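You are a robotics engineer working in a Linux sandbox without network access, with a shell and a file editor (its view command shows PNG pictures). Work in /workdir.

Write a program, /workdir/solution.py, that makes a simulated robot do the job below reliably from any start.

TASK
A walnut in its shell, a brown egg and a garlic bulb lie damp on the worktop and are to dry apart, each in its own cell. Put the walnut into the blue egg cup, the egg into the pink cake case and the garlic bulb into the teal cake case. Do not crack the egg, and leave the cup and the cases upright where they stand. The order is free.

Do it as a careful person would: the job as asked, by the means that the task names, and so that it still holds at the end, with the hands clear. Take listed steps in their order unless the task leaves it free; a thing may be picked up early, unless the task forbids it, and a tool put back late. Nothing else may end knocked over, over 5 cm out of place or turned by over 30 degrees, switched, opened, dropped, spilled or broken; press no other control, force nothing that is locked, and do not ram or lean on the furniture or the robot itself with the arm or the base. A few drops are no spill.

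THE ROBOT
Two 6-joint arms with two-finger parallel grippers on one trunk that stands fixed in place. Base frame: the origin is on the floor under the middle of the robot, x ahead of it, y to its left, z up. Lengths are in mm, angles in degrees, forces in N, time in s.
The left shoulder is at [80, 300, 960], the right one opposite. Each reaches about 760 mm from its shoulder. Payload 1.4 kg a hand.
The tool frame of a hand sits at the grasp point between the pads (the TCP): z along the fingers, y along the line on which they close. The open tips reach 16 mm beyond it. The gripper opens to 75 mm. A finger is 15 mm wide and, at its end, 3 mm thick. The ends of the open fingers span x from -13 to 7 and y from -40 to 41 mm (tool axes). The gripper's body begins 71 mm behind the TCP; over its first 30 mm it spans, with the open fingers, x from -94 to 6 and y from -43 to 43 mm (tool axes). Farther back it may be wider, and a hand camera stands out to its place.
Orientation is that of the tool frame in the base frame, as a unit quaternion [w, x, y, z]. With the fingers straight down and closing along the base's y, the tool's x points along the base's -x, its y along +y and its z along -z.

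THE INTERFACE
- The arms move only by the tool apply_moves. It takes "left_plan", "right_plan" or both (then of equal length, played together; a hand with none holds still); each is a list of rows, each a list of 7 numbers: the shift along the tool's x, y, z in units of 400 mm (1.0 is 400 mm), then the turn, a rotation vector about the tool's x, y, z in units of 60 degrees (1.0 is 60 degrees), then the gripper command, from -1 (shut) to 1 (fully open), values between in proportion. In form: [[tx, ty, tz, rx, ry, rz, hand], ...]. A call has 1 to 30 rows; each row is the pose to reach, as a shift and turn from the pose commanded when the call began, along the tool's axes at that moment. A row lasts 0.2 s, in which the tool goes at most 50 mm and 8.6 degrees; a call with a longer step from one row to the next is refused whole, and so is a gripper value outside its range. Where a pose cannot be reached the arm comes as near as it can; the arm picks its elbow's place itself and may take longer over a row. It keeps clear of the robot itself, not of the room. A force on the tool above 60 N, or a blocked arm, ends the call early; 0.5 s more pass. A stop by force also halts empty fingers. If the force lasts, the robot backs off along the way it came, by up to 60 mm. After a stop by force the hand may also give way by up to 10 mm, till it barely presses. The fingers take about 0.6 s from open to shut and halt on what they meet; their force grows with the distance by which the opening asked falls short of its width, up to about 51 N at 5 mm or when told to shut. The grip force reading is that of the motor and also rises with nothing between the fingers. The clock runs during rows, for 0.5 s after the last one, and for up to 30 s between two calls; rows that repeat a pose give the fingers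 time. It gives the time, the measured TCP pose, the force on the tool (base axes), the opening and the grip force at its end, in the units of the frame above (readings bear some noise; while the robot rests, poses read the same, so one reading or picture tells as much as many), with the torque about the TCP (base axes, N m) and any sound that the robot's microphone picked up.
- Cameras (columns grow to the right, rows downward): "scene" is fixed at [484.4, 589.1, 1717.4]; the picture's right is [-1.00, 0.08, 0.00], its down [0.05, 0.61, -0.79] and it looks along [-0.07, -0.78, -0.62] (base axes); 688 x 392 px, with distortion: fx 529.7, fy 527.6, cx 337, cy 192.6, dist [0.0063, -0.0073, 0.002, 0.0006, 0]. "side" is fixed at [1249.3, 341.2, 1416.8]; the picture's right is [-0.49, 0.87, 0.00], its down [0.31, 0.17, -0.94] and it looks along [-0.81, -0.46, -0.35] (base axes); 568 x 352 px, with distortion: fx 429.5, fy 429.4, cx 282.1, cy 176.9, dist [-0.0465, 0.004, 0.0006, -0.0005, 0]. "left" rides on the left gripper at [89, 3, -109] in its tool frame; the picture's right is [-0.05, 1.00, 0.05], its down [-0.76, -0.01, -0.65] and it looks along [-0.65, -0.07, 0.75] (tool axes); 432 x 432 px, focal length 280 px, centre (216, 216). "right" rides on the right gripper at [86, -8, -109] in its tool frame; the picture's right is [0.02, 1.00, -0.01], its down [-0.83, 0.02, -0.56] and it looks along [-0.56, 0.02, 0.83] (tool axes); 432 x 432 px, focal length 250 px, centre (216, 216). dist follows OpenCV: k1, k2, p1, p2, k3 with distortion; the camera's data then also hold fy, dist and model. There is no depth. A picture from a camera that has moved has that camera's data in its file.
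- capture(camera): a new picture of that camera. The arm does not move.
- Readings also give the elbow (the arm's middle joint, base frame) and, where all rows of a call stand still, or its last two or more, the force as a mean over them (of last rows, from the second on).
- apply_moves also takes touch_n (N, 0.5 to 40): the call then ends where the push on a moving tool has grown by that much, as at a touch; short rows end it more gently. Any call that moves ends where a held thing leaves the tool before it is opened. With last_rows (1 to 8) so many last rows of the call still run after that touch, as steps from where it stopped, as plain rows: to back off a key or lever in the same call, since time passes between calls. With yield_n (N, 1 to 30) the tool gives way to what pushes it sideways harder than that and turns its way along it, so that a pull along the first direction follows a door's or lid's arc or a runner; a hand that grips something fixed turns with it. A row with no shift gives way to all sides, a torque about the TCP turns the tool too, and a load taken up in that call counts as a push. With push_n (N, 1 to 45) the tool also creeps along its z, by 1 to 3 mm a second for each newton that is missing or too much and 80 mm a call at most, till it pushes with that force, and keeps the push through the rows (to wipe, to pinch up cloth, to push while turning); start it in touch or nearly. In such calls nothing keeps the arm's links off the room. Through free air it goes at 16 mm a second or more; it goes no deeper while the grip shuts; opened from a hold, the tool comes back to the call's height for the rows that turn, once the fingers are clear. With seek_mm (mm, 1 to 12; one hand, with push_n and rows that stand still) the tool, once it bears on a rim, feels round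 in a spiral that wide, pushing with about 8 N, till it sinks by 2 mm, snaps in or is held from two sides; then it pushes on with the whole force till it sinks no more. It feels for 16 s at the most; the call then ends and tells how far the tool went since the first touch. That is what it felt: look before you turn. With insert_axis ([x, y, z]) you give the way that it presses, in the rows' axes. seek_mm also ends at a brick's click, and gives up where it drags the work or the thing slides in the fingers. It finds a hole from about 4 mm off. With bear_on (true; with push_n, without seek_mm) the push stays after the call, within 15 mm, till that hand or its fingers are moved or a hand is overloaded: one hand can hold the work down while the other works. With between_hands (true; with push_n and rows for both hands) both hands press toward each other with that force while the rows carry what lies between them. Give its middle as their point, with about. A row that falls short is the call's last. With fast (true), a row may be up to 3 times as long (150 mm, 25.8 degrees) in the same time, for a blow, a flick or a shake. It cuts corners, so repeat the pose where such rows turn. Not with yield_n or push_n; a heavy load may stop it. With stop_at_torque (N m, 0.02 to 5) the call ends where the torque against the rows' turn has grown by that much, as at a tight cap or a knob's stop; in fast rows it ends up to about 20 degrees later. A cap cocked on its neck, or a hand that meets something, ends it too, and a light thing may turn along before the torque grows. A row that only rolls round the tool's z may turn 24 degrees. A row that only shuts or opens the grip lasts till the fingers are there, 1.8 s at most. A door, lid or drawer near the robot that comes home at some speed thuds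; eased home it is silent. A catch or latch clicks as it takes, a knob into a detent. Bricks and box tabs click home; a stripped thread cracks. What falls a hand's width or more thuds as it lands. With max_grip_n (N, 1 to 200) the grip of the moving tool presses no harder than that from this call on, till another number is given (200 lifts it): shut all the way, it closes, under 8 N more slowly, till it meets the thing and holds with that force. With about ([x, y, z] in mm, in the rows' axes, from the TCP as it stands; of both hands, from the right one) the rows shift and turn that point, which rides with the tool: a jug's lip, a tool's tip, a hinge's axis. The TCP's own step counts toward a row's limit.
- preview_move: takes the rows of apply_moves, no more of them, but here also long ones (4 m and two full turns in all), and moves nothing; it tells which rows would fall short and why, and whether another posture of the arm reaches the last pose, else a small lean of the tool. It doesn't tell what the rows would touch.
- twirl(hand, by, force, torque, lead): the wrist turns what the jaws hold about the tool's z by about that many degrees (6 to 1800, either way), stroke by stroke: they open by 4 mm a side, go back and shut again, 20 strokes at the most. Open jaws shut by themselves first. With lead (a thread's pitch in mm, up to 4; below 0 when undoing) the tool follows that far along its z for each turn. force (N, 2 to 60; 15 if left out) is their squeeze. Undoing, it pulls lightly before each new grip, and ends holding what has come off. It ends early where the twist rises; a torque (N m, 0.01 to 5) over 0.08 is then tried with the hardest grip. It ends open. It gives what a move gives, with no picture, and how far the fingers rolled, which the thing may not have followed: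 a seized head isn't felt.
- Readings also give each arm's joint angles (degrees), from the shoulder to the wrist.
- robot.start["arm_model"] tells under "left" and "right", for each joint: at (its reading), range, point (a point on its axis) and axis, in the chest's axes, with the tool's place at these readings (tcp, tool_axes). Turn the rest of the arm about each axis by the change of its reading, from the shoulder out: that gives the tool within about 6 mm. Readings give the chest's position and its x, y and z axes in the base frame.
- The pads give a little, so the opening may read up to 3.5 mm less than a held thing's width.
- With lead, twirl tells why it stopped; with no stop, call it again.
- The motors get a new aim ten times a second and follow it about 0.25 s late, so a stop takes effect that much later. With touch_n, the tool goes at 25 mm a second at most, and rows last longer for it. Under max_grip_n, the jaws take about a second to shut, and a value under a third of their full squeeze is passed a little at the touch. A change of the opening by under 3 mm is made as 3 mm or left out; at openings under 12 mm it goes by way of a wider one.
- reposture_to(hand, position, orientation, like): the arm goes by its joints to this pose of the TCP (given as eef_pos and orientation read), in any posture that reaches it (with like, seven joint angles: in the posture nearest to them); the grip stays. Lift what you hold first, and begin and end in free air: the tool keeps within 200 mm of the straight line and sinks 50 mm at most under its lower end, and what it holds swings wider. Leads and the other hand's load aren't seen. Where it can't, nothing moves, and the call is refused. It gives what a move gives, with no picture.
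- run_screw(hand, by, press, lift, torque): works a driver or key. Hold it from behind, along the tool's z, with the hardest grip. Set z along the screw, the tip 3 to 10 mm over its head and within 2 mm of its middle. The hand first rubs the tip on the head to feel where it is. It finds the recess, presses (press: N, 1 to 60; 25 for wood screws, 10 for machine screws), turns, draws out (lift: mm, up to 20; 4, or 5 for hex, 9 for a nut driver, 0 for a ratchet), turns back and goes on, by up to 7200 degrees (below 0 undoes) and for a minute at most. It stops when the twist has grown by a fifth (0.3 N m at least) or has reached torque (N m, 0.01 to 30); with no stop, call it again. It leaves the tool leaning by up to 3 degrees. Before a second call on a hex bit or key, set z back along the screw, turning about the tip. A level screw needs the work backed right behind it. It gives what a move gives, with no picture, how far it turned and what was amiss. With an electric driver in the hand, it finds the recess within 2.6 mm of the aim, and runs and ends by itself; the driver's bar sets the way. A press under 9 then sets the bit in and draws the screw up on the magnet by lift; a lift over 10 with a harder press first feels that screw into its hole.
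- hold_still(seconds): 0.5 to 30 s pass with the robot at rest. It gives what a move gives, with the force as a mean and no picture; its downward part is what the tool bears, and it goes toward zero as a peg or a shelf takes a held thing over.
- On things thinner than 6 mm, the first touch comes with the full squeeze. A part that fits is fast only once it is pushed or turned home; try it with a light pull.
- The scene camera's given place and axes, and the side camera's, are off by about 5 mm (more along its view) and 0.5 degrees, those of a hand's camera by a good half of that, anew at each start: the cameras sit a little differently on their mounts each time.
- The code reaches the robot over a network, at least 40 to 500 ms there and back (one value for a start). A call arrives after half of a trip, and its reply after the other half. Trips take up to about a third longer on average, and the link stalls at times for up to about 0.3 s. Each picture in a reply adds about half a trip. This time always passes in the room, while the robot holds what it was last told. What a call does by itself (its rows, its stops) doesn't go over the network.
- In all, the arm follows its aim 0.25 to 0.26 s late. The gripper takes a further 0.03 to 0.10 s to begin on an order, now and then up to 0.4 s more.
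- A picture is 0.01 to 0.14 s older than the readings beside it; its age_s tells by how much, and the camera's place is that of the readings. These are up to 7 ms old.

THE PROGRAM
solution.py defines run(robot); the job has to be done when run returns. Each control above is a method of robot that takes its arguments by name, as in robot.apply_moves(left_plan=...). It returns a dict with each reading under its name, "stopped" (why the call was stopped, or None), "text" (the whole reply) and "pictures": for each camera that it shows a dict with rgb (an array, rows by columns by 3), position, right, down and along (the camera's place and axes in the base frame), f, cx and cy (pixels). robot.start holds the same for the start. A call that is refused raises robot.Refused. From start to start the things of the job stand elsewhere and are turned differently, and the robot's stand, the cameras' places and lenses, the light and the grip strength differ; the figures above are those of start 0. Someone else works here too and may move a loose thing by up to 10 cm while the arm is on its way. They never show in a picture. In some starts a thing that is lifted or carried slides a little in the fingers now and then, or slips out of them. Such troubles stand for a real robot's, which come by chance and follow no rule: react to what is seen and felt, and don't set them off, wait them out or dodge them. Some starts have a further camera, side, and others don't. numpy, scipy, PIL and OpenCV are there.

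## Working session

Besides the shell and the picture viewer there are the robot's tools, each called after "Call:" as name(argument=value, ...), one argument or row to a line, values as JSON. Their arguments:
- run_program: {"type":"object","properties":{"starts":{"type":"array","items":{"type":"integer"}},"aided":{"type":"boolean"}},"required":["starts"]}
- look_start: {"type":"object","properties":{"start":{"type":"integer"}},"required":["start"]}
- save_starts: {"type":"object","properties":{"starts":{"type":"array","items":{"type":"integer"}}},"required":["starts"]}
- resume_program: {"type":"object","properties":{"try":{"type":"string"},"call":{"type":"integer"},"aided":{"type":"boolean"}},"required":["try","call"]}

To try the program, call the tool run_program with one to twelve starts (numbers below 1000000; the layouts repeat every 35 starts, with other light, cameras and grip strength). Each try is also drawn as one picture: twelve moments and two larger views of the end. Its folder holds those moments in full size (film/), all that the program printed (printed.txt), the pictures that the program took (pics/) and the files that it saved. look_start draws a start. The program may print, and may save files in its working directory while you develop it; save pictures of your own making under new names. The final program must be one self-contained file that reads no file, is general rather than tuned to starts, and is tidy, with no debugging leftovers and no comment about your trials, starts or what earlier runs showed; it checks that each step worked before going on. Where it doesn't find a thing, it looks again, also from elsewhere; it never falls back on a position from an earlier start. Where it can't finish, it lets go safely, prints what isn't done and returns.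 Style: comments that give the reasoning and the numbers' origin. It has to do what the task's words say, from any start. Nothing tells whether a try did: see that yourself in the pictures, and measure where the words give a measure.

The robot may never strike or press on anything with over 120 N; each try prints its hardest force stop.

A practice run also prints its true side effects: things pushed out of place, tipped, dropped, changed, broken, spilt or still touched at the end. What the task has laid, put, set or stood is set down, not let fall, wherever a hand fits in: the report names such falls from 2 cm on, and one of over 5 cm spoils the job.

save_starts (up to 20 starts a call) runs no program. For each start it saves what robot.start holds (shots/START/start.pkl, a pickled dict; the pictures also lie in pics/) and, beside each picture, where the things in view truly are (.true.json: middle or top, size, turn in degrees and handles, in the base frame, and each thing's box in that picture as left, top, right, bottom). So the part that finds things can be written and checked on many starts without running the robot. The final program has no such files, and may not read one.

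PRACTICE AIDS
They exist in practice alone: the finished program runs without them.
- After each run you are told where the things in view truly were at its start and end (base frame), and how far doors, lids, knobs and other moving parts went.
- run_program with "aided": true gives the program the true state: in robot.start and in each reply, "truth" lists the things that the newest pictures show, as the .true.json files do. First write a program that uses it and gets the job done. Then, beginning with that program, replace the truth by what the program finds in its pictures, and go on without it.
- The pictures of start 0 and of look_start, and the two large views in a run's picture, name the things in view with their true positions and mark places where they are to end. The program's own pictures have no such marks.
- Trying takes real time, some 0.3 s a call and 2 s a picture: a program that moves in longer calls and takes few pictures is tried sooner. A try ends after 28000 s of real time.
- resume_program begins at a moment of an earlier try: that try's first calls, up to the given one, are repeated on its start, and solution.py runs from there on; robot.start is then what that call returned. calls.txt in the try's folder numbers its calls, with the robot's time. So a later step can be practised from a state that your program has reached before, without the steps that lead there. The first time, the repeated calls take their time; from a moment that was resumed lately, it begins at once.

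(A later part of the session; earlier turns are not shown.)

Call:
run_program(
  starts=[351,354,357,360,363,366,369,372,375,378,381,384],
)

```text
start 351: the program ran to its end; ended at 112 s after 108 calls; force stops 0; side effects: none; picture: runs/041_start351/film.png
truly, at the start (base frame, mm): walnut middle [569.0, -223.0, 928.0], turned 37.0 degrees; egg cup middle [523.0, -120.0, 937.0], turned 52.0 degrees; egg middle [699.0, -250.0, 934.0], turned -54.0 degrees; silicone cake case middle [447.0, -221.0, 929.0], turned -178.0 degrees; garlic middle [529.0, -350.0, 933.0], turned 134.0 degrees; silicone cake case middle [545.0, -525.0, 929.0], turned 161.0 degrees; dishwasher program dial middle [278.0, -263.0, 781.0], turned to 0.0 degrees (shut 0.0, open 240.0); dishwasher power button middle [289.0, -163.0, 775.0], slid to -0.0 (shut 0.0, open 2.0); checked tea towel middle [330.0, 106.0, 604.0], its own corners [[334.0, 202.0, 358.0], [336.0, 10.0, 350.0], [335.0, 1.0, 534.0], [339.0, 199.0, 532.0]], 4% lying open; right sink cupboard door middle [403.0, 216.0, 505.0], turned to 0.0 degrees (shut 0.0, open 80.0); dishwasher door middle [323.0, -349.0, 472.0], turned to -0.0 degrees (shut 0.0, open 88.0)
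truly, at the end (base frame, mm): walnut middle [524.0, -120.0, 949.0], turned 26.0 degrees; egg cup middle [523.0, -120.0, 937.0], turned 52.0 degrees; egg middle [445.0, -222.0, 948.0], turned -30.0 degrees; silicone cake case middle [446.0, -220.0, 929.0], turned 175.0 degrees; garlic middle [545.0, -524.0, 937.0], turned 113.0 degrees; silicone cake case middle [545.0, -525.0, 929.0], turned 161.0 degrees; dishwasher program dial middle [278.0, -263.0, 781.0], turned to 0.0 degrees (shut 0.0, open 240.0); dishwasher power button middle [289.0, -163.0, 775.0], slid to -0.0 (shut 0.0, open 2.0)
truly, parts that move: dishwasher program dial turns from 0 (shut) to 240 (open) degrees: 0 at the start, 0 to 0 on the way, 0 at the end; dishwasher power button slides from 0 (shut) to 2 (open) mm: -0 at the start, -0 to -0 on the way, -0 at the end; right sink cupboard door turns from 0 (shut) to 80 (open) degrees: 0 at the start, 0 to 0 on the way, 0 at the end; dishwasher door turns from 0 (shut) to 88 (open) degrees: -0 at the start, -0 to -0 on the way, -0 at the end

start 354: the program ran to its end; ended at 143 s after 118 calls; force stops 0; side effects: none; picture: runs/041_start354/film.png
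truly, at the start (base frame, mm): walnut middle [707.0, 113.0, 933.0], turned 135.0 degrees; egg cup middle [536.0, 103.0, 943.0], turned -88.0 degrees; egg middle [621.0, -58.0, 940.0], turned -8.0 degrees; silicone cake case middle [538.0, -90.0, 934.0], turned 7.0 degrees; garlic middle [604.0, -220.0, 939.0], turned 94.0 degrees; silicone cake case middle [748.0, -182.0, 934.0], turned -153.0 degrees; dishwasher start button middle [373.0, -342.0, 780.0], slid to -0.0 (shut 0.0, open 2.0); dishwasher program dial middle [351.0, -93.0, 786.0], turned to 0.0 degrees (shut 0.0, open 240.0); checked tea towel middle [376.0, 279.0, 608.0], its own corners [[373.0, 375.0, 362.0], [388.0, 183.0, 355.0], [389.0, 174.0, 538.0], [378.0, 372.0, 537.0]], 4% lying open; right sink cupboard door middle [441.0, 393.0, 510.0], turned to 0.0 degrees (shut 0.0, open 80.0); kettle base middle [327.0, -728.0, 930.0], turned -99.0 degrees; dishwasher door middle [402.0, -175.0, 476.0], turned to -0.0 degrees (shut 0.0, open 88.0)
truly, at the end (base frame, mm): walnut middle [537.0, 104.0, 957.0], turned 127.0 degrees; egg cup middle [536.0, 103.0, 943.0], turned -88.0 degrees; egg middle [540.0, -91.0, 952.0], turned 14.0 degrees; silicone cake case middle [538.0, -90.0, 934.0], turned 7.0 degrees; garlic middle [747.0, -174.0, 945.0], turned 134.0 degrees; silicone cake case middle [748.0, -179.0, 934.0], turned -153.0 degrees; dishwasher start button middle [373.0, -342.0, 780.0], slid to -0.0 (shut 0.0, open 2.0); dishwasher program dial middle [351.0, -93.0, 786.0], turned to 0.0 degrees (shut 0.0, open 240.0); checked tea towel middle [376.0, 279.0, 608.0], its own corners [[373.0, 375.0, 362.0], [388.0, 183.0, 355.0], [389.0, 174.0, 538.0], [378.0, 372.0, 537.0]], 4% lying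 open; kettle base middle [327.0, -728.0, 930.0], turned -99.0 degrees; kettle lid middle [327.0, -732.0, 1134.0], turned to -0.0 degrees (shut 0.0, open 82.0)
truly, parts that move: dishwasher start button slides from 0 (shut) to 2 (open) mm: -0 at the start, -0 to -0 on the way, -0 at the end; dishwasher program dial turns from 0 (shut) to 240 (open) degrees: 0 at the start, 0 to 0 on the way, 0 at the end; right sink cupboard door turns from 0 (shut) to 80 (open) degrees: 0 at the start, 0 to 0 on the way, 0 at the end; dishwasher door turns from 0 (shut) to 88 (open) degrees: -0 at the start, -0 to -0 on the way, -0 at the end; kettle lid turns from 0 (shut) to 82 (open) degrees: -0 at the start, -0 to -0 on the way, -0 at the end

start 357: the program ran to its end; ended at 176 s after 148 calls; force stops 0; side effects: none; picture: runs/041_start357/film.png
truly, at the start (base frame, mm): walnut middle [581.0, 111.0, 930.0], turned -12.0 degrees; egg cup middle [438.0, 58.0, 940.0], turned 141.0 degrees; egg middle [620.0, -90.0, 936.0], turned -67.0 degrees; silicone cake case middle [494.0, -131.0, 930.0], turned 68.0 degrees; garlic middle [571.0, -300.0, 935.0], turned 69.0 degrees; silicone cake case middle [704.0, -180.0, 930.0], turned -133.0 degrees; dishwasher start button middle [321.0, -342.0, 777.0], slid to -0.0 (shut 0.0, open 2.0); dishwasher program dial middle [299.0, -92.0, 783.0], turned to 0.0 degrees (shut 0.0, open 240.0); checked tea towel middle [325.0, 279.0, 605.0], its own corners [[322.0, 375.0, 359.0], [337.0, 183.0, 352.0], [337.0, 175.0, 535.0], [327.0, 373.0, 533.0]], 4% lying open; right sink cupboard door middle [390.0, 394.0, 506.0], turned to 0.0 degrees (shut 0.0, open 80.0); kettle base middle [274.0, -728.0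, 927.0], turned -99.0 degrees; dishwasher door middle [350.0, -175.0, 473.0], turned to -0.0 degrees (shut 0.0, open 88.0)
truly, at the end (base frame, mm): walnut middle [439.0, 58.0, 953.0], turned -22.0 degrees; egg cup middle [438.0, 58.0, 940.0], turned 141.0 degrees; egg middle [494.0, -132.0, 948.0], turned -1.0 degrees; silicone cake case middle [494.0, -133.0, 930.0], turned 68.0 degrees; garlic middle [708.0, -177.0, 939.0], turned 78.0 degrees; silicone cake case middle [706.0, -179.0, 930.0], turned -133.0 degrees; dishwasher start button middle [321.0, -342.0, 777.0], slid to -0.0 (shut 0.0, open 2.0); dishwasher program dial middle [299.0, -92.0, 783.0], turned to 0.0 degrees (shut 0.0, open 240.0); checked tea towel middle [325.0, 279.0, 605.0], its own corners [[322.0, 375.0, 359.0], [337.0, 183.0, 352.0], [337.0, 175.0, 535.0], [327.0, 373.0, 533.0]], 4% lying open; kettle lid middle [274.0, -731.0, 1130.0], turned to -0.0 degrees (shut 0.0, open 82.0); kettle base middle [274.0, -728.0, 927.0], turned -99.0 degrees
truly, parts that move: dishwasher start button slides from 0 (shut) to 2 (open) mm: -0 at the start, -0 to -0 on the way, -0 at the end; dishwasher program dial turns from 0 (shut) to 240 (open) degrees: 0 at the start, 0 to 0 on the way, 0 at the end; right sink cupboard door turns from 0 (shut) to 80 (open) degrees: 0 at the start, 0 to 0 on the way, 0 at the end; dishwasher door turns from 0 (shut) to 88 (open) degrees: -0 at the start, -0 to -0 on the way, -0 at the end; kettle lid turns from 0 (shut) to 82 (open) degrees: -0 at the start, -0 to -0 on the way, -0 at the end

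start 360: the program ran to its end; ended at 219 s after 178 calls; force stops 0; side effects: none; picture: runs/041_start360/film.png
truly, at the start (base frame, mm): walnut middle [572.0, 11.0, 920.0], turned -145.0 degrees; egg cup middle [572.0, -88.0, 930.0], turned -37.0 degrees; egg middle [789.0, -188.0, 926.0], turned 29.0 degrees; silicone cake case middle [569.0, -175.0, 921.0], turned 169.0 degrees; garlic middle [524.0, -325.0, 926.0], turned 121.0 degrees; silicone cake case middle [814.0, -367.0, 921.0], turned -123.0 degrees; dishwasher start button middle [386.0, -417.0, 768.0], slid to -0.0 (shut 0.0, open 2.0); dishwasher program dial middle [387.0, -167.0, 774.0], turned to 0.0 degrees (shut 0.0, open 240.0); checked tea towel middle [447.0, 201.0, 596.0], its own corners [[453.0, 297.0, 350.0], [450.0, 104.0, 342.0], [450.0, 96.0, 526.0], [458.0, 294.0, 524.0]], 4% lying open; right sink cupboard door middle [522.0, 309.0, 497.0], turned to 0.0 degrees (shut 0.0, open 80.0); dishwasher door middle [430.0, -254.0, 464.0], turned to -0.0 degrees (shut 0.0, open 88.0)
truly, at the end (base frame, mm): walnut middle [571.0, -87.0, 943.0], turned -150.0 degrees; egg cup middle [572.0, -88.0, 930.0], turned -36.0 degrees; egg middle [565.0, -176.0, 933.0], turned -5.0 degrees; silicone cake case middle [566.0, -177.0, 921.0], turned 170.0 degrees; garlic middle [821.0, -369.0, 929.0], turned 153.0 degrees; silicone cake case middle [818.0, -368.0, 921.0], turned -120.0 degrees; dishwasher start button middle [386.0, -417.0, 768.0], slid to -0.0 (shut 0.0, open 2.0); dishwasher program dial middle [387.0, -167.0, 774.0], turned to 0.0 degrees (shut 0.0, open 240.0); dishwasher power button middle [400.0, -67.0, 768.0], slid to -0.0 (shut 0.0,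 open 2.0)
truly, parts that move: dishwasher start button slides from 0 (shut) to 2 (open) mm: -0 at the start, -0 to -0 on the way, -0 at the end; dishwasher program dial turns from 0 (shut) to 240 (open) degrees: 0 at the start, 0 to 0 on the way, 0 at the end; right sink cupboard door turns from 0 (shut) to 80 (open) degrees: 0 at the start, 0 to 0 on the way, 0 at the end; dishwasher door turns from 0 (shut) to 88 (open) degrees: -0 at the start, -0 to -0 on the way, -0 at the end; dishwasher power button slides from 0 (shut) to 2 (open) mm: -0 at the start, -0 to -0 on the way, -0 at the end

start 363: the program ran to its end; ended at 120 s after 111 calls; force stops 0; side effects: none; picture: runs/041_start363/film.png
truly, at the start (base frame, mm): walnut middle [649.0, -74.0, 918.0], turned 26.0 degrees; egg cup middle [512.0, 87.0, 927.0], turned -130.0 degrees; egg middle [710.0, -234.0, 924.0], turned -8.0 degrees; silicone cake case middle [479.0, -279.0, 918.0], turned 11.0 degrees; garlic middle [551.0, -242.0, 923.0], turned 83.0 degrees; silicone cake case middle [566.0, -370.0, 918.0], turned 41.0 degrees; dishwasher start button middle [327.0, -388.0, 765.0], slid to -0.0 (shut 0.0, open 2.0); dishwasher program dial middle [301.0, -139.0, 771.0], turned to 0.0 degrees (shut 0.0, open 240.0); checked tea towel middle [321.0, 233.0, 593.0], its own corners [[316.0, 329.0, 347.0], [334.0, 138.0, 339.0], [335.0, 129.0, 523.0], [321.0, 327.0, 521.0]], 4% lying open; right sink cupboard door middle [384.0, 349.0, 494.0], turned to 0.0 degrees (shut 0.0, open 80.0); dishwasher door middle [353.0, -220.0, 461.0], turned to -0.0 degrees (shut 0.0, open 88.0)
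truly, at the end (base frame, mm): walnut middle [511.0, 90.0, 940.0], turned 47.0 degrees; egg cup middle [511.0, 88.0, 927.0], turned -130.0 degrees; egg middle [478.0, -278.0, 935.0], turned 22.0 degrees; silicone cake case middle [479.0, -278.0, 918.0], turned 24.0 degrees; garlic middle [566.0, -371.0, 927.0], turned 68.0 degrees; silicone cake case middle [566.0, -370.0, 918.0], turned 41.0 degrees; dishwasher start button middle [327.0, -388.0, 765.0], slid to -0.0 (shut 0.0, open 2.0); dishwasher program dial middle [301.0, -139.0, 771.0], turned to 0.0 degrees (shut 0.0, open 240.0); dishwasher power button middle [303.0, -38.0, 765.0], slid to -0.0 (shut 0.0, open 2.0)
truly, parts that move: dishwasher start button slides from 0 (shut) to 2 (open) mm: -0 at the start, -0 to -0 on the way, -0 at the end; dishwasher program dial turns from 0 (shut) to 240 (open) degrees: 0 at the start, 0 to 0 on the way, 0 at the end; right sink cupboard door turns from 0 (shut) to 80 (open) degrees: 0 at the start, 0 to 0 on the way, 0 at the end; dishwasher door turns from 0 (shut) to 88 (open) degrees: -0 at the start, -0 to -0 on the way, -0 at the end; dishwasher power button slides from 0 (shut) to 2 (open) mm: -0 at the start, -0 to -0 on the way, -0 at the end

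start 366: the program ran to its end; ended at 218 s after 185 calls; force stops 0; side effects: none; picture: runs/041_start366/film.png
truly, at the start (base frame, mm): walnut middle [796.0, -49.0, 915.0], turned 3.0 degrees; egg cup middle [736.0, 15.0, 924.0], turned 175.0 degrees; egg middle [716.0, -125.0, 921.0], turned -41.0 degrees; silicone cake case middle [538.0, -129.0, 916.0], turned -150.0 degrees; garlic middle [586.0, -316.0, 920.0], turned -136.0 degrees; silicone cake case middle [789.0, -308.0, 916.0], turned 178.0 degrees; dishwasher start button middle [424.0, -383.0, 763.0], slid to -0.0 (shut 0.0, open 2.0); dishwasher program dial middle [411.0, -133.0, 769.0], turned to 0.0 degrees (shut 0.0, open 240.0); checked tea towel middle [450.0, 237.0, 591.0], its own corners [[451.0, 334.0, 345.0], [459.0, 141.0, 337.0], [459.0, 133.0, 521.0], [456.0, 331.0, 519.0]], 4% lying open; right sink cupboard door middle [519.0, 350.0, 492.0], turned to 0.0 degrees (shut 0.0, open 80.0); dishwasher door middle [459.0, -217.0, 459.0], turned to -0.0 degrees (shut 0.0, open 88.0)
truly, at the end (base frame, mm): walnut middle [736.0, 16.0, 933.0], turned -23.0 degrees; egg cup middle [736.0, 15.0, 924.0], turned 175.0 degrees; egg middle [540.0, -130.0, 935.0], turned -138.0 degrees; silicone cake case middle [538.0, -129.0, 916.0], turned -150.0 degrees; garlic middle [788.0, -308.0, 924.0], turned -114.0 degrees; silicone cake case middle [790.0, -308.0, 916.0], turned -179.0 degrees; dishwasher start button middle [424.0, -383.0, 763.0], slid to -0.0 (shut 0.0, open 2.0); dishwasher program dial middle [411.0, -133.0, 769.0], turned to 0.0 degrees (shut 0.0, open 240.0); dishwasher power button middle [418.0, -33.0, 763.0], slid to -0.0 (shut 0.0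, open 2.0)
truly, parts that move: dishwasher start button slides from 0 (shut) to 2 (open) mm: -0 at the start, -0 to -0 on the way, -0 at the end; dishwasher program dial turns from 0 (shut) to 240 (open) degrees: 0 at the start, 0 to 0 on the way, 0 at the end; right sink cupboard door turns from 0 (shut) to 80 (open) degrees: 0 at the start, 0 to 0 on the way, 0 at the end; dishwasher door turns from 0 (shut) to 88 (open) degrees: -0 at the start, -0 to -0 on the way, -0 at the end; dishwasher power button slides from 0 (shut) to 2 (open) mm: -0 at the start, -0 to -0 on the way, -0 at the end

start 369: the program ran to its end; ended at 148 s after 137 calls; force stops 0; side effects: none; picture: runs/041_start369/film.png
truly, at the start (base frame, mm): walnut middle [641.0, -22.0, 923.0], turned -63.0 degrees; egg cup middle [530.0, 121.0, 932.0], turned -24.0 degrees; egg middle [683.0, -176.0, 929.0], turned -35.0 degrees; silicone cake case middle [483.0, -178.0, 923.0], turned -137.0 degrees; garlic middle [479.0, -303.0, 928.0], turned 125.0 degrees; silicone cake case middle [600.0, -359.0, 923.0], turned 110.0 degrees; dishwasher start button middle [299.0, -369.0, 769.0], slid to -0.0 (shut 0.0, open 2.0); dishwasher program dial middle [300.0, -119.0, 775.0], turned to 0.0 degrees (shut 0.0, open 240.0); checked tea towel middle [360.0, 248.0, 598.0], its own corners [[366.0, 345.0, 352.0], [363.0, 152.0, 344.0], [363.0, 143.0, 528.0], [371.0, 342.0, 526.0]], 4% lying open; right sink cupboard door middle [436.0, 356.0, 499.0], turned to 0.0 degrees (shut 0.0, open 80.0); dishwasher door middle [343.0, -206.0, 466.0], turned to -0.0 degrees (shut 0.0, open 88.0)
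truly, at the end (base frame, mm): walnut middle [531.0, 122.0, 948.0], turned -22.0 degrees; egg cup middle [530.0, 121.0, 932.0], turned -24.0 degrees; egg middle [484.0, -179.0, 936.0], turned -7.0 degrees; silicone cake case middle [481.0, -178.0, 923.0], turned -142.0 degrees; garlic middle [603.0, -360.0, 931.0], turned -175.0 degrees; silicone cake case middle [601.0, -358.0, 923.0], turned 106.0 degrees; dishwasher start button middle [299.0, -369.0, 769.0], slid to -0.0 (shut 0.0, open 2.0); dishwasher program dial middle [300.0, -119.0, 775.0], turned to 0.0 degrees (shut 0.0, open 240.0); dishwasher power button middle [313.0, -20.0, 769.0], slid to -0.0 (shut 0.0, open 2.0); checked tea towel middle [360.0, 248.0, 598.0], its own corners [[366.0, 345.0, 352.0], [363.0, 152.0, 344.0], [363.0, 143.0, 528.0], [371.0, 342.0, 526.0]], 4% lying open
truly, parts that move: dishwasher start button slides from 0 (shut) to 2 (open) mm: -0 at the start, -0 to -0 on the way, -0 at the end; dishwasher program dial turns from 0 (shut) to 240 (open) degrees: 0 at the start, 0 to 0 on the way, 0 at the end; right sink cupboard door turns from 0 (shut) to 80 (open) degrees: 0 at the start, 0 to 0 on the way, 0 at the end; dishwasher door turns from 0 (shut) to 88 (open) degrees: -0 at the start, -0 to -0 on the way, -0 at the end; dishwasher power button slides from 0 (shut) to 2 (open) mm: -0 at the start, -0 to -0 on the way, -0 at the end

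start 372: the program ran to its end; ended at 188 s after 160 calls; force stops 0; side effects: none; picture: runs/041_start372/film.png
truly, at the start (base frame, mm): walnut middle [625.0, -60.0, 918.0], turned 43.0 degrees; egg cup middle [459.0, -7.0, 928.0], turned -132.0 degrees; egg middle [727.0, -176.0, 925.0], turned 83.0 degrees; silicone cake case middle [547.0, -112.0, 920.0], turned -158.0 degrees; garlic middle [560.0, -222.0, 924.0], turned -30.0 degrees; silicone cake case middle [634.0, -312.0, 920.0], turned -13.0 degrees; dishwasher start button middle [349.0, -385.0, 766.0], slid to -0.0 (shut 0.0, open 2.0); dishwasher program dial middle [325.0, -136.0, 772.0], turned to 0.0 degrees (shut 0.0, open 240.0); checked tea towel middle [313.0, 213.0, 594.0], its own corners [[283.0, 306.0, 348.0], [353.0, 127.0, 341.0], [353.0, 115.0, 524.0], [290.0, 304.0, 523.0]], 4% lying open; right sink cupboard door middle [345.0, 340.0, 496.0], turned to 14.8 degrees (shut 0.0, open 80.0); dishwasher door middle [377.0, -218.0, 462.0], turned to -0.0 degrees (shut 0.0, open 88.0)
truly, at the end (base frame, mm): walnut middle [458.0, -7.0, 940.0], turned -123.0 degrees; egg cup middle [459.0, -7.0, 928.0], turned -132.0 degrees; egg middle [549.0, -110.0, 936.0], turned 66.0 degrees; silicone cake case middle [549.0, -110.0, 920.0], turned -165.0 degrees; garlic middle [635.0, -312.0, 928.0], turned -42.0 degrees; silicone cake case middle [634.0, -312.0, 920.0], turned -13.0 degrees; dishwasher start button middle [349.0, -385.0, 766.0], slid to -0.0 (shut 0.0, open 2.0); dishwasher program dial middle [325.0, -136.0, 772.0], turned to 0.0 degrees (shut 0.0, open 240.0)
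truly, parts that move: dishwasher start button slides from 0 (shut) to 2 (open) mm: -0 at the start, -0 to -0 on the way, -0 at the end; dishwasher program dial turns from 0 (shut) to 240 (open) degrees: 0 at the start, 0 to 0 on the way, 0 at the end; right sink cupboard door turns from 0 (shut) to 80 (open) degrees: 14.8 at the start, 14.8 to 14.8 on the way, 14.8 at the end; dishwasher door turns from 0 (shut) to 88 (open) degrees: -0 at the start, -0 to -0 on the way, -0 at the end

start 375: the program ran to its end; ended at 186 s after 135 calls; force stops 0; side effects: none; picture: runs/041_start375/film.png
truly, at the start (base frame, mm): walnut middle [616.0, -40.0, 914.0], turned -26.0 degrees; egg cup middle [568.0, 94.0, 923.0], turned 172.0 degrees; egg middle [596.0, -117.0, 921.0], turned -141.0 degrees; silicone cake case middle [504.0, -71.0, 916.0], turned 39.0 degrees; garlic middle [553.0, -371.0, 920.0], turned 23.0 degrees; silicone cake case middle [777.0, -270.0, 916.0], turned 0.0 degrees; dishwasher start button middle [342.0, -382.0, 762.0], slid to -0.0 (shut 0.0, open 2.0); dishwasher program dial middle [355.0, -132.0, 768.0], turned to 0.0 degrees (shut 0.0, open 240.0); checked tea towel middle [432.0, 232.0, 590.0], its own corners [[442.0, 328.0, 344.0], [430.0, 136.0, 336.0], [429.0, 127.0, 520.0], [447.0, 325.0, 518.0]], 4% lying open; right sink cupboard door middle [512.0, 337.0, 491.0], turned to 0.0 degrees (shut 0.0, open 80.0); dishwasher door middle [394.0, -221.0, 458.0], turned to -0.0 degrees (shut 0.0, open 88.0)
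truly, at the end (base frame, mm): walnut middle [570.0, 95.0, 935.0], turned 9.0 degrees; egg cup middle [569.0, 94.0, 923.0], turned 172.0 degrees; egg middle [499.0, -73.0, 929.0], turned -131.0 degrees; silicone cake case middle [502.0, -71.0, 916.0], turned 43.0 degrees; garlic middle [782.0, -270.0, 924.0], turned 28.0 degrees; silicone cake case middle [779.0, -270.0, 916.0], turned 3.0 degrees; dishwasher start button middle [342.0, -382.0, 762.0], slid to -0.0 (shut 0.0, open 2.0); dishwasher program dial middle [355.0, -132.0, 768.0], turned to 0.0 degrees (shut 0.0, open 240.0); dishwasher power button middle [372.0, -33.0, 762.0], slid to -0.0 (shut 0.0, open 2.0)
truly, parts that move: dishwasher start button slides from 0 (shut) to 2 (open) mm: -0 at the start, -0 to -0 on the way, -0 at the end; dishwasher program dial turns from 0 (shut) to 240 (open) degrees: 0 at the start, 0 to 0 on the way, 0 at the end; right sink cupboard door turns from 0 (shut) to 80 (open) degrees: 0 at the start, 0 to 0 on the way, 0 at the end; dishwasher door turns from 0 (shut) to 88 (open) degrees: -0 at the start, -0 to -0 on the way, -0 at the end; dishwasher power button slides from 0 (shut) to 2 (open) mm: -0 at the start, -0 to -0 on the way, -0 at the end

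start 378: the program ran to its end; ended at 102 s after 112 calls; force stops 0; side effects: none; picture: runs/041_start378/film.png
truly, at the start (base frame, mm): walnut middle [539.0, -314.0, 928.0], turned 151.0 degrees; egg cup middle [428.0, -290.0, 937.0], turned 82.0 degrees; egg middle [605.0, -455.0, 934.0], turned 153.0 degrees; silicone cake case middle [452.0, -510.0, 929.0], turned 123.0 degrees; garlic middle [442.0, -663.0, 933.0], turned 13.0 degrees; silicone cake case middle [487.0, -758.0, 929.0], turned -107.0 degrees; dishwasher program dial middle [232.0, -498.0, 781.0], turned to 0.0 degrees (shut 0.0, open 240.0); dishwasher power button middle [251.0, -399.0, 775.0], slid to -0.0 (shut 0.0, open 2.0)
truly, at the end (base frame, mm): walnut middle [425.0, -290.0, 949.0], turned 143.0 degrees; egg cup middle [427.0, -290.0, 937.0], turned 82.0 degrees; egg middle [449.0, -511.0, 941.0], turned 164.0 degrees; silicone cake case middle [452.0, -510.0, 929.0], turned 123.0 degrees; garlic middle [489.0, -760.0, 937.0], turned 8.0 degrees; silicone cake case middle [487.0, -759.0, 929.0], turned -107.0 degrees; dishwasher program dial middle [232.0, -498.0, 781.0], turned to 0.0 degrees (shut 0.0, open 240.0); dishwasher power button middle [251.0, -399.0, 775.0], slid to -0.0 (shut 0.0, open 2.0); dishwasher start button middle [216.0, -748.0, 775.0], slid to -0.0 (shut 0.0, open 2.0)
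truly, parts that move: dishwasher program dial turns from 0 (shut) to 240 (open) degrees: 0 at the start, 0 to 0 on the way, 0 at the end; dishwasher power button slides from 0 (shut) to 2 (open) mm: -0 at the start, -0 to -0 on the way, -0 at the end; dishwasher start button slides from 0 (shut) to 2 (open) mm: -0 at the start, -0 to -0 on the way, -0 at the end

start 381: the program ran to its end; ended at 322 s after 216 calls; force stops 0; side effects: none; picture: runs/041_start381/film.png
truly, at the start (base frame, mm): walnut middle [768.0, -69.0, 932.0], turned 34.0 degrees; egg cup middle [465.0, 86.0, 942.0], turned -171.0 degrees; egg middle [586.0, -250.0, 938.0], turned -122.0 degrees; silicone cake case middle [456.0, -205.0, 933.0], turned -63.0 degrees; garlic middle [485.0, -404.0, 937.0], turned -117.0 degrees; silicone cake case middle [601.0, -443.0, 933.0], turned 140.0 degrees; dishwasher start button middle [312.0, -405.0, 779.0], slid to -0.0 (shut 0.0, open 2.0); dishwasher program dial middle [317.0, -155.0, 785.0], turned to 0.0 degrees (shut 0.0, open 240.0); checked tea towel middle [382.0, 211.0, 607.0], its own corners [[389.0, 308.0, 361.0], [384.0, 115.0, 354.0], [383.0, 106.0, 537.0], [394.0, 305.0, 536.0]], 4% lying open; right sink cupboard door middle [459.0, 319.0, 509.0], turned to 0.0 degrees (shut 0.0, open 80.0); dishwasher door middle [358.0, -243.0, 475.0], turned to -0.0 degrees (shut 0.0, open 88.0)
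truly, at the end (base frame, mm): walnut middle [814.0, -15.0, 931.0], turned 137.0 degrees; egg cup middle [465.0, 86.0, 942.0], turned -171.0 degrees; egg middle [461.0, -206.0, 949.0], turned -153.0 degrees; silicone cake case middle [461.0, -206.0, 933.0], turned -58.0 degrees; garlic middle [600.0, -443.0, 941.0], turned -117.0 degrees; silicone cake case middle [601.0, -443.0, 933.0], turned 140.0 degrees; dishwasher start button middle [312.0, -405.0, 779.0], slid to -0.0 (shut 0.0, open 2.0); dishwasher program dial middle [317.0, -155.0, 785.0], turned to 0.0 degrees (shut 0.0, open 240.0); dishwasher power button middle [331.0, -56.0, 779.0], slid to -0.0 (shut 0.0, open 2.0); checked tea towel middle [382.0, 211.0, 607.0], its own corners [[389.0, 308.0, 361.0], [384.0, 115.0, 354.0], [383.0, 106.0, 537.0], [394.0, 305.0, 536.0]], 4% lying open
truly, parts that move: dishwasher start button slides from 0 (shut) to 2 (open) mm: -0 at the start, -0 to -0 on the way, -0 at the end; dishwasher program dial turns from 0 (shut) to 240 (open) degrees: 0 at the start, 0 to 0 on the way, 0 at the end; right sink cupboard door turns from 0 (shut) to 80 (open) degrees: 0 at the start, 0 to 0 on the way, 0 at the end; dishwasher door turns from 0 (shut) to 88 (open) degrees: -0 at the start, -0 to -0 on the way, -0 at the end; dishwasher power button slides from 0 (shut) to 2 (open) mm: -0 at the start, -0 to -0 on the way, -0 at the end
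Setback: the fingers shut to 0 mm on the walnut, not to 30.
Setback: the fingers shut to 0 mm on the walnut, not to 31.
Setback: the fingers shut to 0 mm on the walnut, not to 29.
Setback: the right arm fell short of its aim.
Setback: the walnut is beyond the right arm's reach.
Setback: the walnut is beyond the right arm's reach.
Setback: the walnut is beyond the right arm's reach.
Not done: the walnut is not in the blue cup.

start 384: the program ran to its end; ended at 187 s after 139 calls; force stops 0; side effects: none; picture: runs/041_start384/film.png
truly, at the start (base frame, mm): walnut middle [155.0, 903.0, 929.0], turned -50.0 degrees; egg cup middle [30.0, 679.0, 939.0], turned -68.0 degrees; egg middle [364.0, 922.0, 934.0], turned 139.0 degrees; silicone cake case middle [244.0, 633.0, 929.0], turned -18.0 degrees; garlic middle [440.0, 689.0, 934.0], turned -151.0 degrees; silicone cake case middle [331.0, 737.0, 929.0], turned 172.0 degrees; dishwasher program dial middle [286.0, 482.0, 782.0], turned to 0.0 degrees (shut 0.0, open 240.0); dishwasher start button middle [536.0, 481.0, 776.0], slid to -0.0 (shut 0.0, open 2.0); dishwasher power button middle [187.0, 495.0, 776.0], slid to -0.0 (shut 0.0, open 2.0)
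truly, at the end (base frame, mm): walnut middle [32.0, 679.0, 952.0], turned -35.0 degrees; egg cup middle [30.0, 678.0, 939.0], turned -68.0 degrees; egg middle [245.0, 628.0, 945.0], turned -141.0 degrees; silicone cake case middle [245.0, 629.0, 929.0], turned -5.0 degrees; garlic middle [332.0, 736.0, 937.0], turned -138.0 degrees; silicone cake case middle [331.0, 737.0, 929.0], turned 172.0 degrees; dishwasher program dial middle [286.0, 482.0, 782.0], turned to 0.0 degrees (shut 0.0, open 240.0); dishwasher power button middle [187.0, 495.0, 776.0], slid to -0.0 (shut 0.0, open 2.0)
truly, parts that move: dishwasher program dial turns from 0 (shut) to 240 (open) degrees: 0 at the start, 0 to 0 on the way, 0 at the end; dishwasher start button slides from 0 (shut) to 2 (open) mm: -0 at the start, -0 to -0 on the way, -0 at the end; dishwasher power button slides from 0 (shut) to 2 (open) mm: -0 at the start, -0 to -0 on the way, -0 at the end
```

```bash
cd /workdir && ls runs | tail -15 && ls runs/041_start381 && cat runs/041_start381/printed.txt && cat runs/041_start381/calls.txt | head -150
```

```text
038_start226
039_start226
040_start226
041_start351
041_start354
041_start357
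041_start360
041_start363
041_start366
041_start369
041_start372
041_start375
041_start378
041_start381
041_start384
calls.txt
film
film.png
pics
printed.txt
solution.py
Setback: the fingers shut to 0 mm on the walnut, not to 30.
Setback: the fingers shut to 0 mm on the walnut, not to 31.
Setback: the fingers shut to 0 mm on the walnut, not to 29.
Setback: the right arm fell short of its aim.
Setback: the walnut is beyond the right arm's reach.
Setback: the walnut is beyond the right arm's reach.
Setback: the walnut is beyond the right arm's reach.
Not done: the walnut is not in the blue cup.
1 2.2 s apply_moves
2 3.5 s apply_moves
3 4.6 s reposture_to
4 6.2 s apply_moves
5 7.5 s apply_moves
6 8.6 s reposture_to
7 9.0 s capture
8 9.6 s capture
9 14.2 s apply_moves
10 14.5 s capture
11 17.5 s apply_moves
12 17.9 s capture
13 21.8 s apply_moves
14 22.2 s capture
15 24.5 s apply_moves
16 25.6 s apply_moves
17 26.9 s apply_moves
18 27.9 s apply_moves
19 28.4 s capture
20 29.7 s apply_moves
21 30.9 s apply_moves
22 31.3 s capture
23 32.9 s apply_moves
24 33.9 s apply_moves
25 35.1 s apply_moves
26 35.4 s capture
27 36.8 s apply_moves
28 37.8 s apply_moves
29 39.1 s apply_moves
30 40.1 s apply_moves
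31 41.2 s apply_moves
32 42.3 s apply_moves
33 43.4 s apply_moves
34 44.6 s apply_moves
35 45.0 s capture
36 46.3 s apply_moves
37 47.9 s apply_moves
38 49.5 s apply_moves
39 51.0 s apply_moves
40 52.1 s apply_moves
41 54.2 s apply_moves
42 55.5 s apply_moves
43 57.3 s apply_moves
44 58.5 s apply_moves
45 62.4 s apply_moves
46 63.4 s reposture_to
47 63.8 s capture
48 64.5 s capture
49 69.3 s apply_moves
50 69.7 s capture
51 73.1 s apply_moves
52 73.4 s capture
53 77.2 s apply_moves
54 77.6 s capture
55 80.3 s apply_moves
56 81.6 s apply_moves
57 82.8 s apply_moves
58 83.8 s apply_moves
59 84.2 s capture
60 85.5 s apply_moves
61 85.8 s capture
62 87.9 s apply_moves
63 89.1 s apply_moves
64 90.2 s apply_moves
65 90.5 s capture
66 91.8 s apply_moves
67 92.9 s apply_moves
68 94.0 s apply_moves
69 95.2 s apply_moves
70 96.3 s apply_moves
71 97.8 s apply_moves
72 98.8 s apply_moves
73 100.2 s apply_moves
74 100.6 s capture
75 101.9 s apply_moves
76 103.0 s apply_moves
77 104.3 s apply_moves
78 105.5 s apply_moves
79 106.8 s apply_moves
80 109.1 s apply_moves
81 110.3 s apply_moves
82 112.0 s apply_moves
83 113.3 s apply_moves
84 117.6 s apply_moves
85 118.8 s reposture_to
86 119.1 s capture
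87 119.8 s capture
88 123.7 s apply_moves
89 124.0 s capture
90 130.0 s apply_moves
91 130.4 s capture
92 138.1 s apply_moves
93 138.4 s capture
94 141.2 s apply_moves
95 143.0 s apply_moves
96 144.1 s apply_moves
97 145.1 s apply_moves
98 145.5 s capture
99 146.8 s apply_moves
100 147.8 s apply_moves
101 148.2 s capture
102 149.9 s apply_moves
103 151.0 s apply_moves
104 152.2 s apply_moves
105 152.7 s capture
106 154.2 s apply_moves
107 155.4 s apply_moves
108 156.4 s apply_moves
109 157.5 s apply_moves
110 158.6 s apply_moves
111 159.7 s apply_moves
112 160.8 s apply_moves
113 161.1 s capture
114 162.4 s apply_moves
115 164.0 s apply_moves
116 165.6 s apply_moves
117 167.2 s apply_moves
118 168.4 s apply_moves
119 170.7 s apply_moves
120 172.2 s apply_moves
121 173.8 s apply_moves
122 175.2 s apply_moves
123 176.5 s apply_moves
124 180.7 s apply_moves
125 181.9 s reposture_to
126 182.3 s capture
127 183.2 s capture
128 186.6 s apply_moves
129 186.9 s capture
130 190.0 s apply_moves
131 190.4 s capture
132 193.1 s apply_moves
133 193.5 s capture
134 196.3 s apply_moves
135 197.6 s apply_moves
136 198.8 s apply_moves
137 199.2 s capture
138 200.6 s apply_moves
139 201.6 s apply_moves
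140 202.0 s capture
141 203.5 s apply_moves
142 204.6 s apply_moves
143 207.4 s apply_moves
144 208.6 s apply_moves
145 209.7 s apply_moves
146 210.1 s capture
147 212.4 s apply_moves
148 212.8 s capture
149 215.2 s apply_moves
150 215.5 s capture
```

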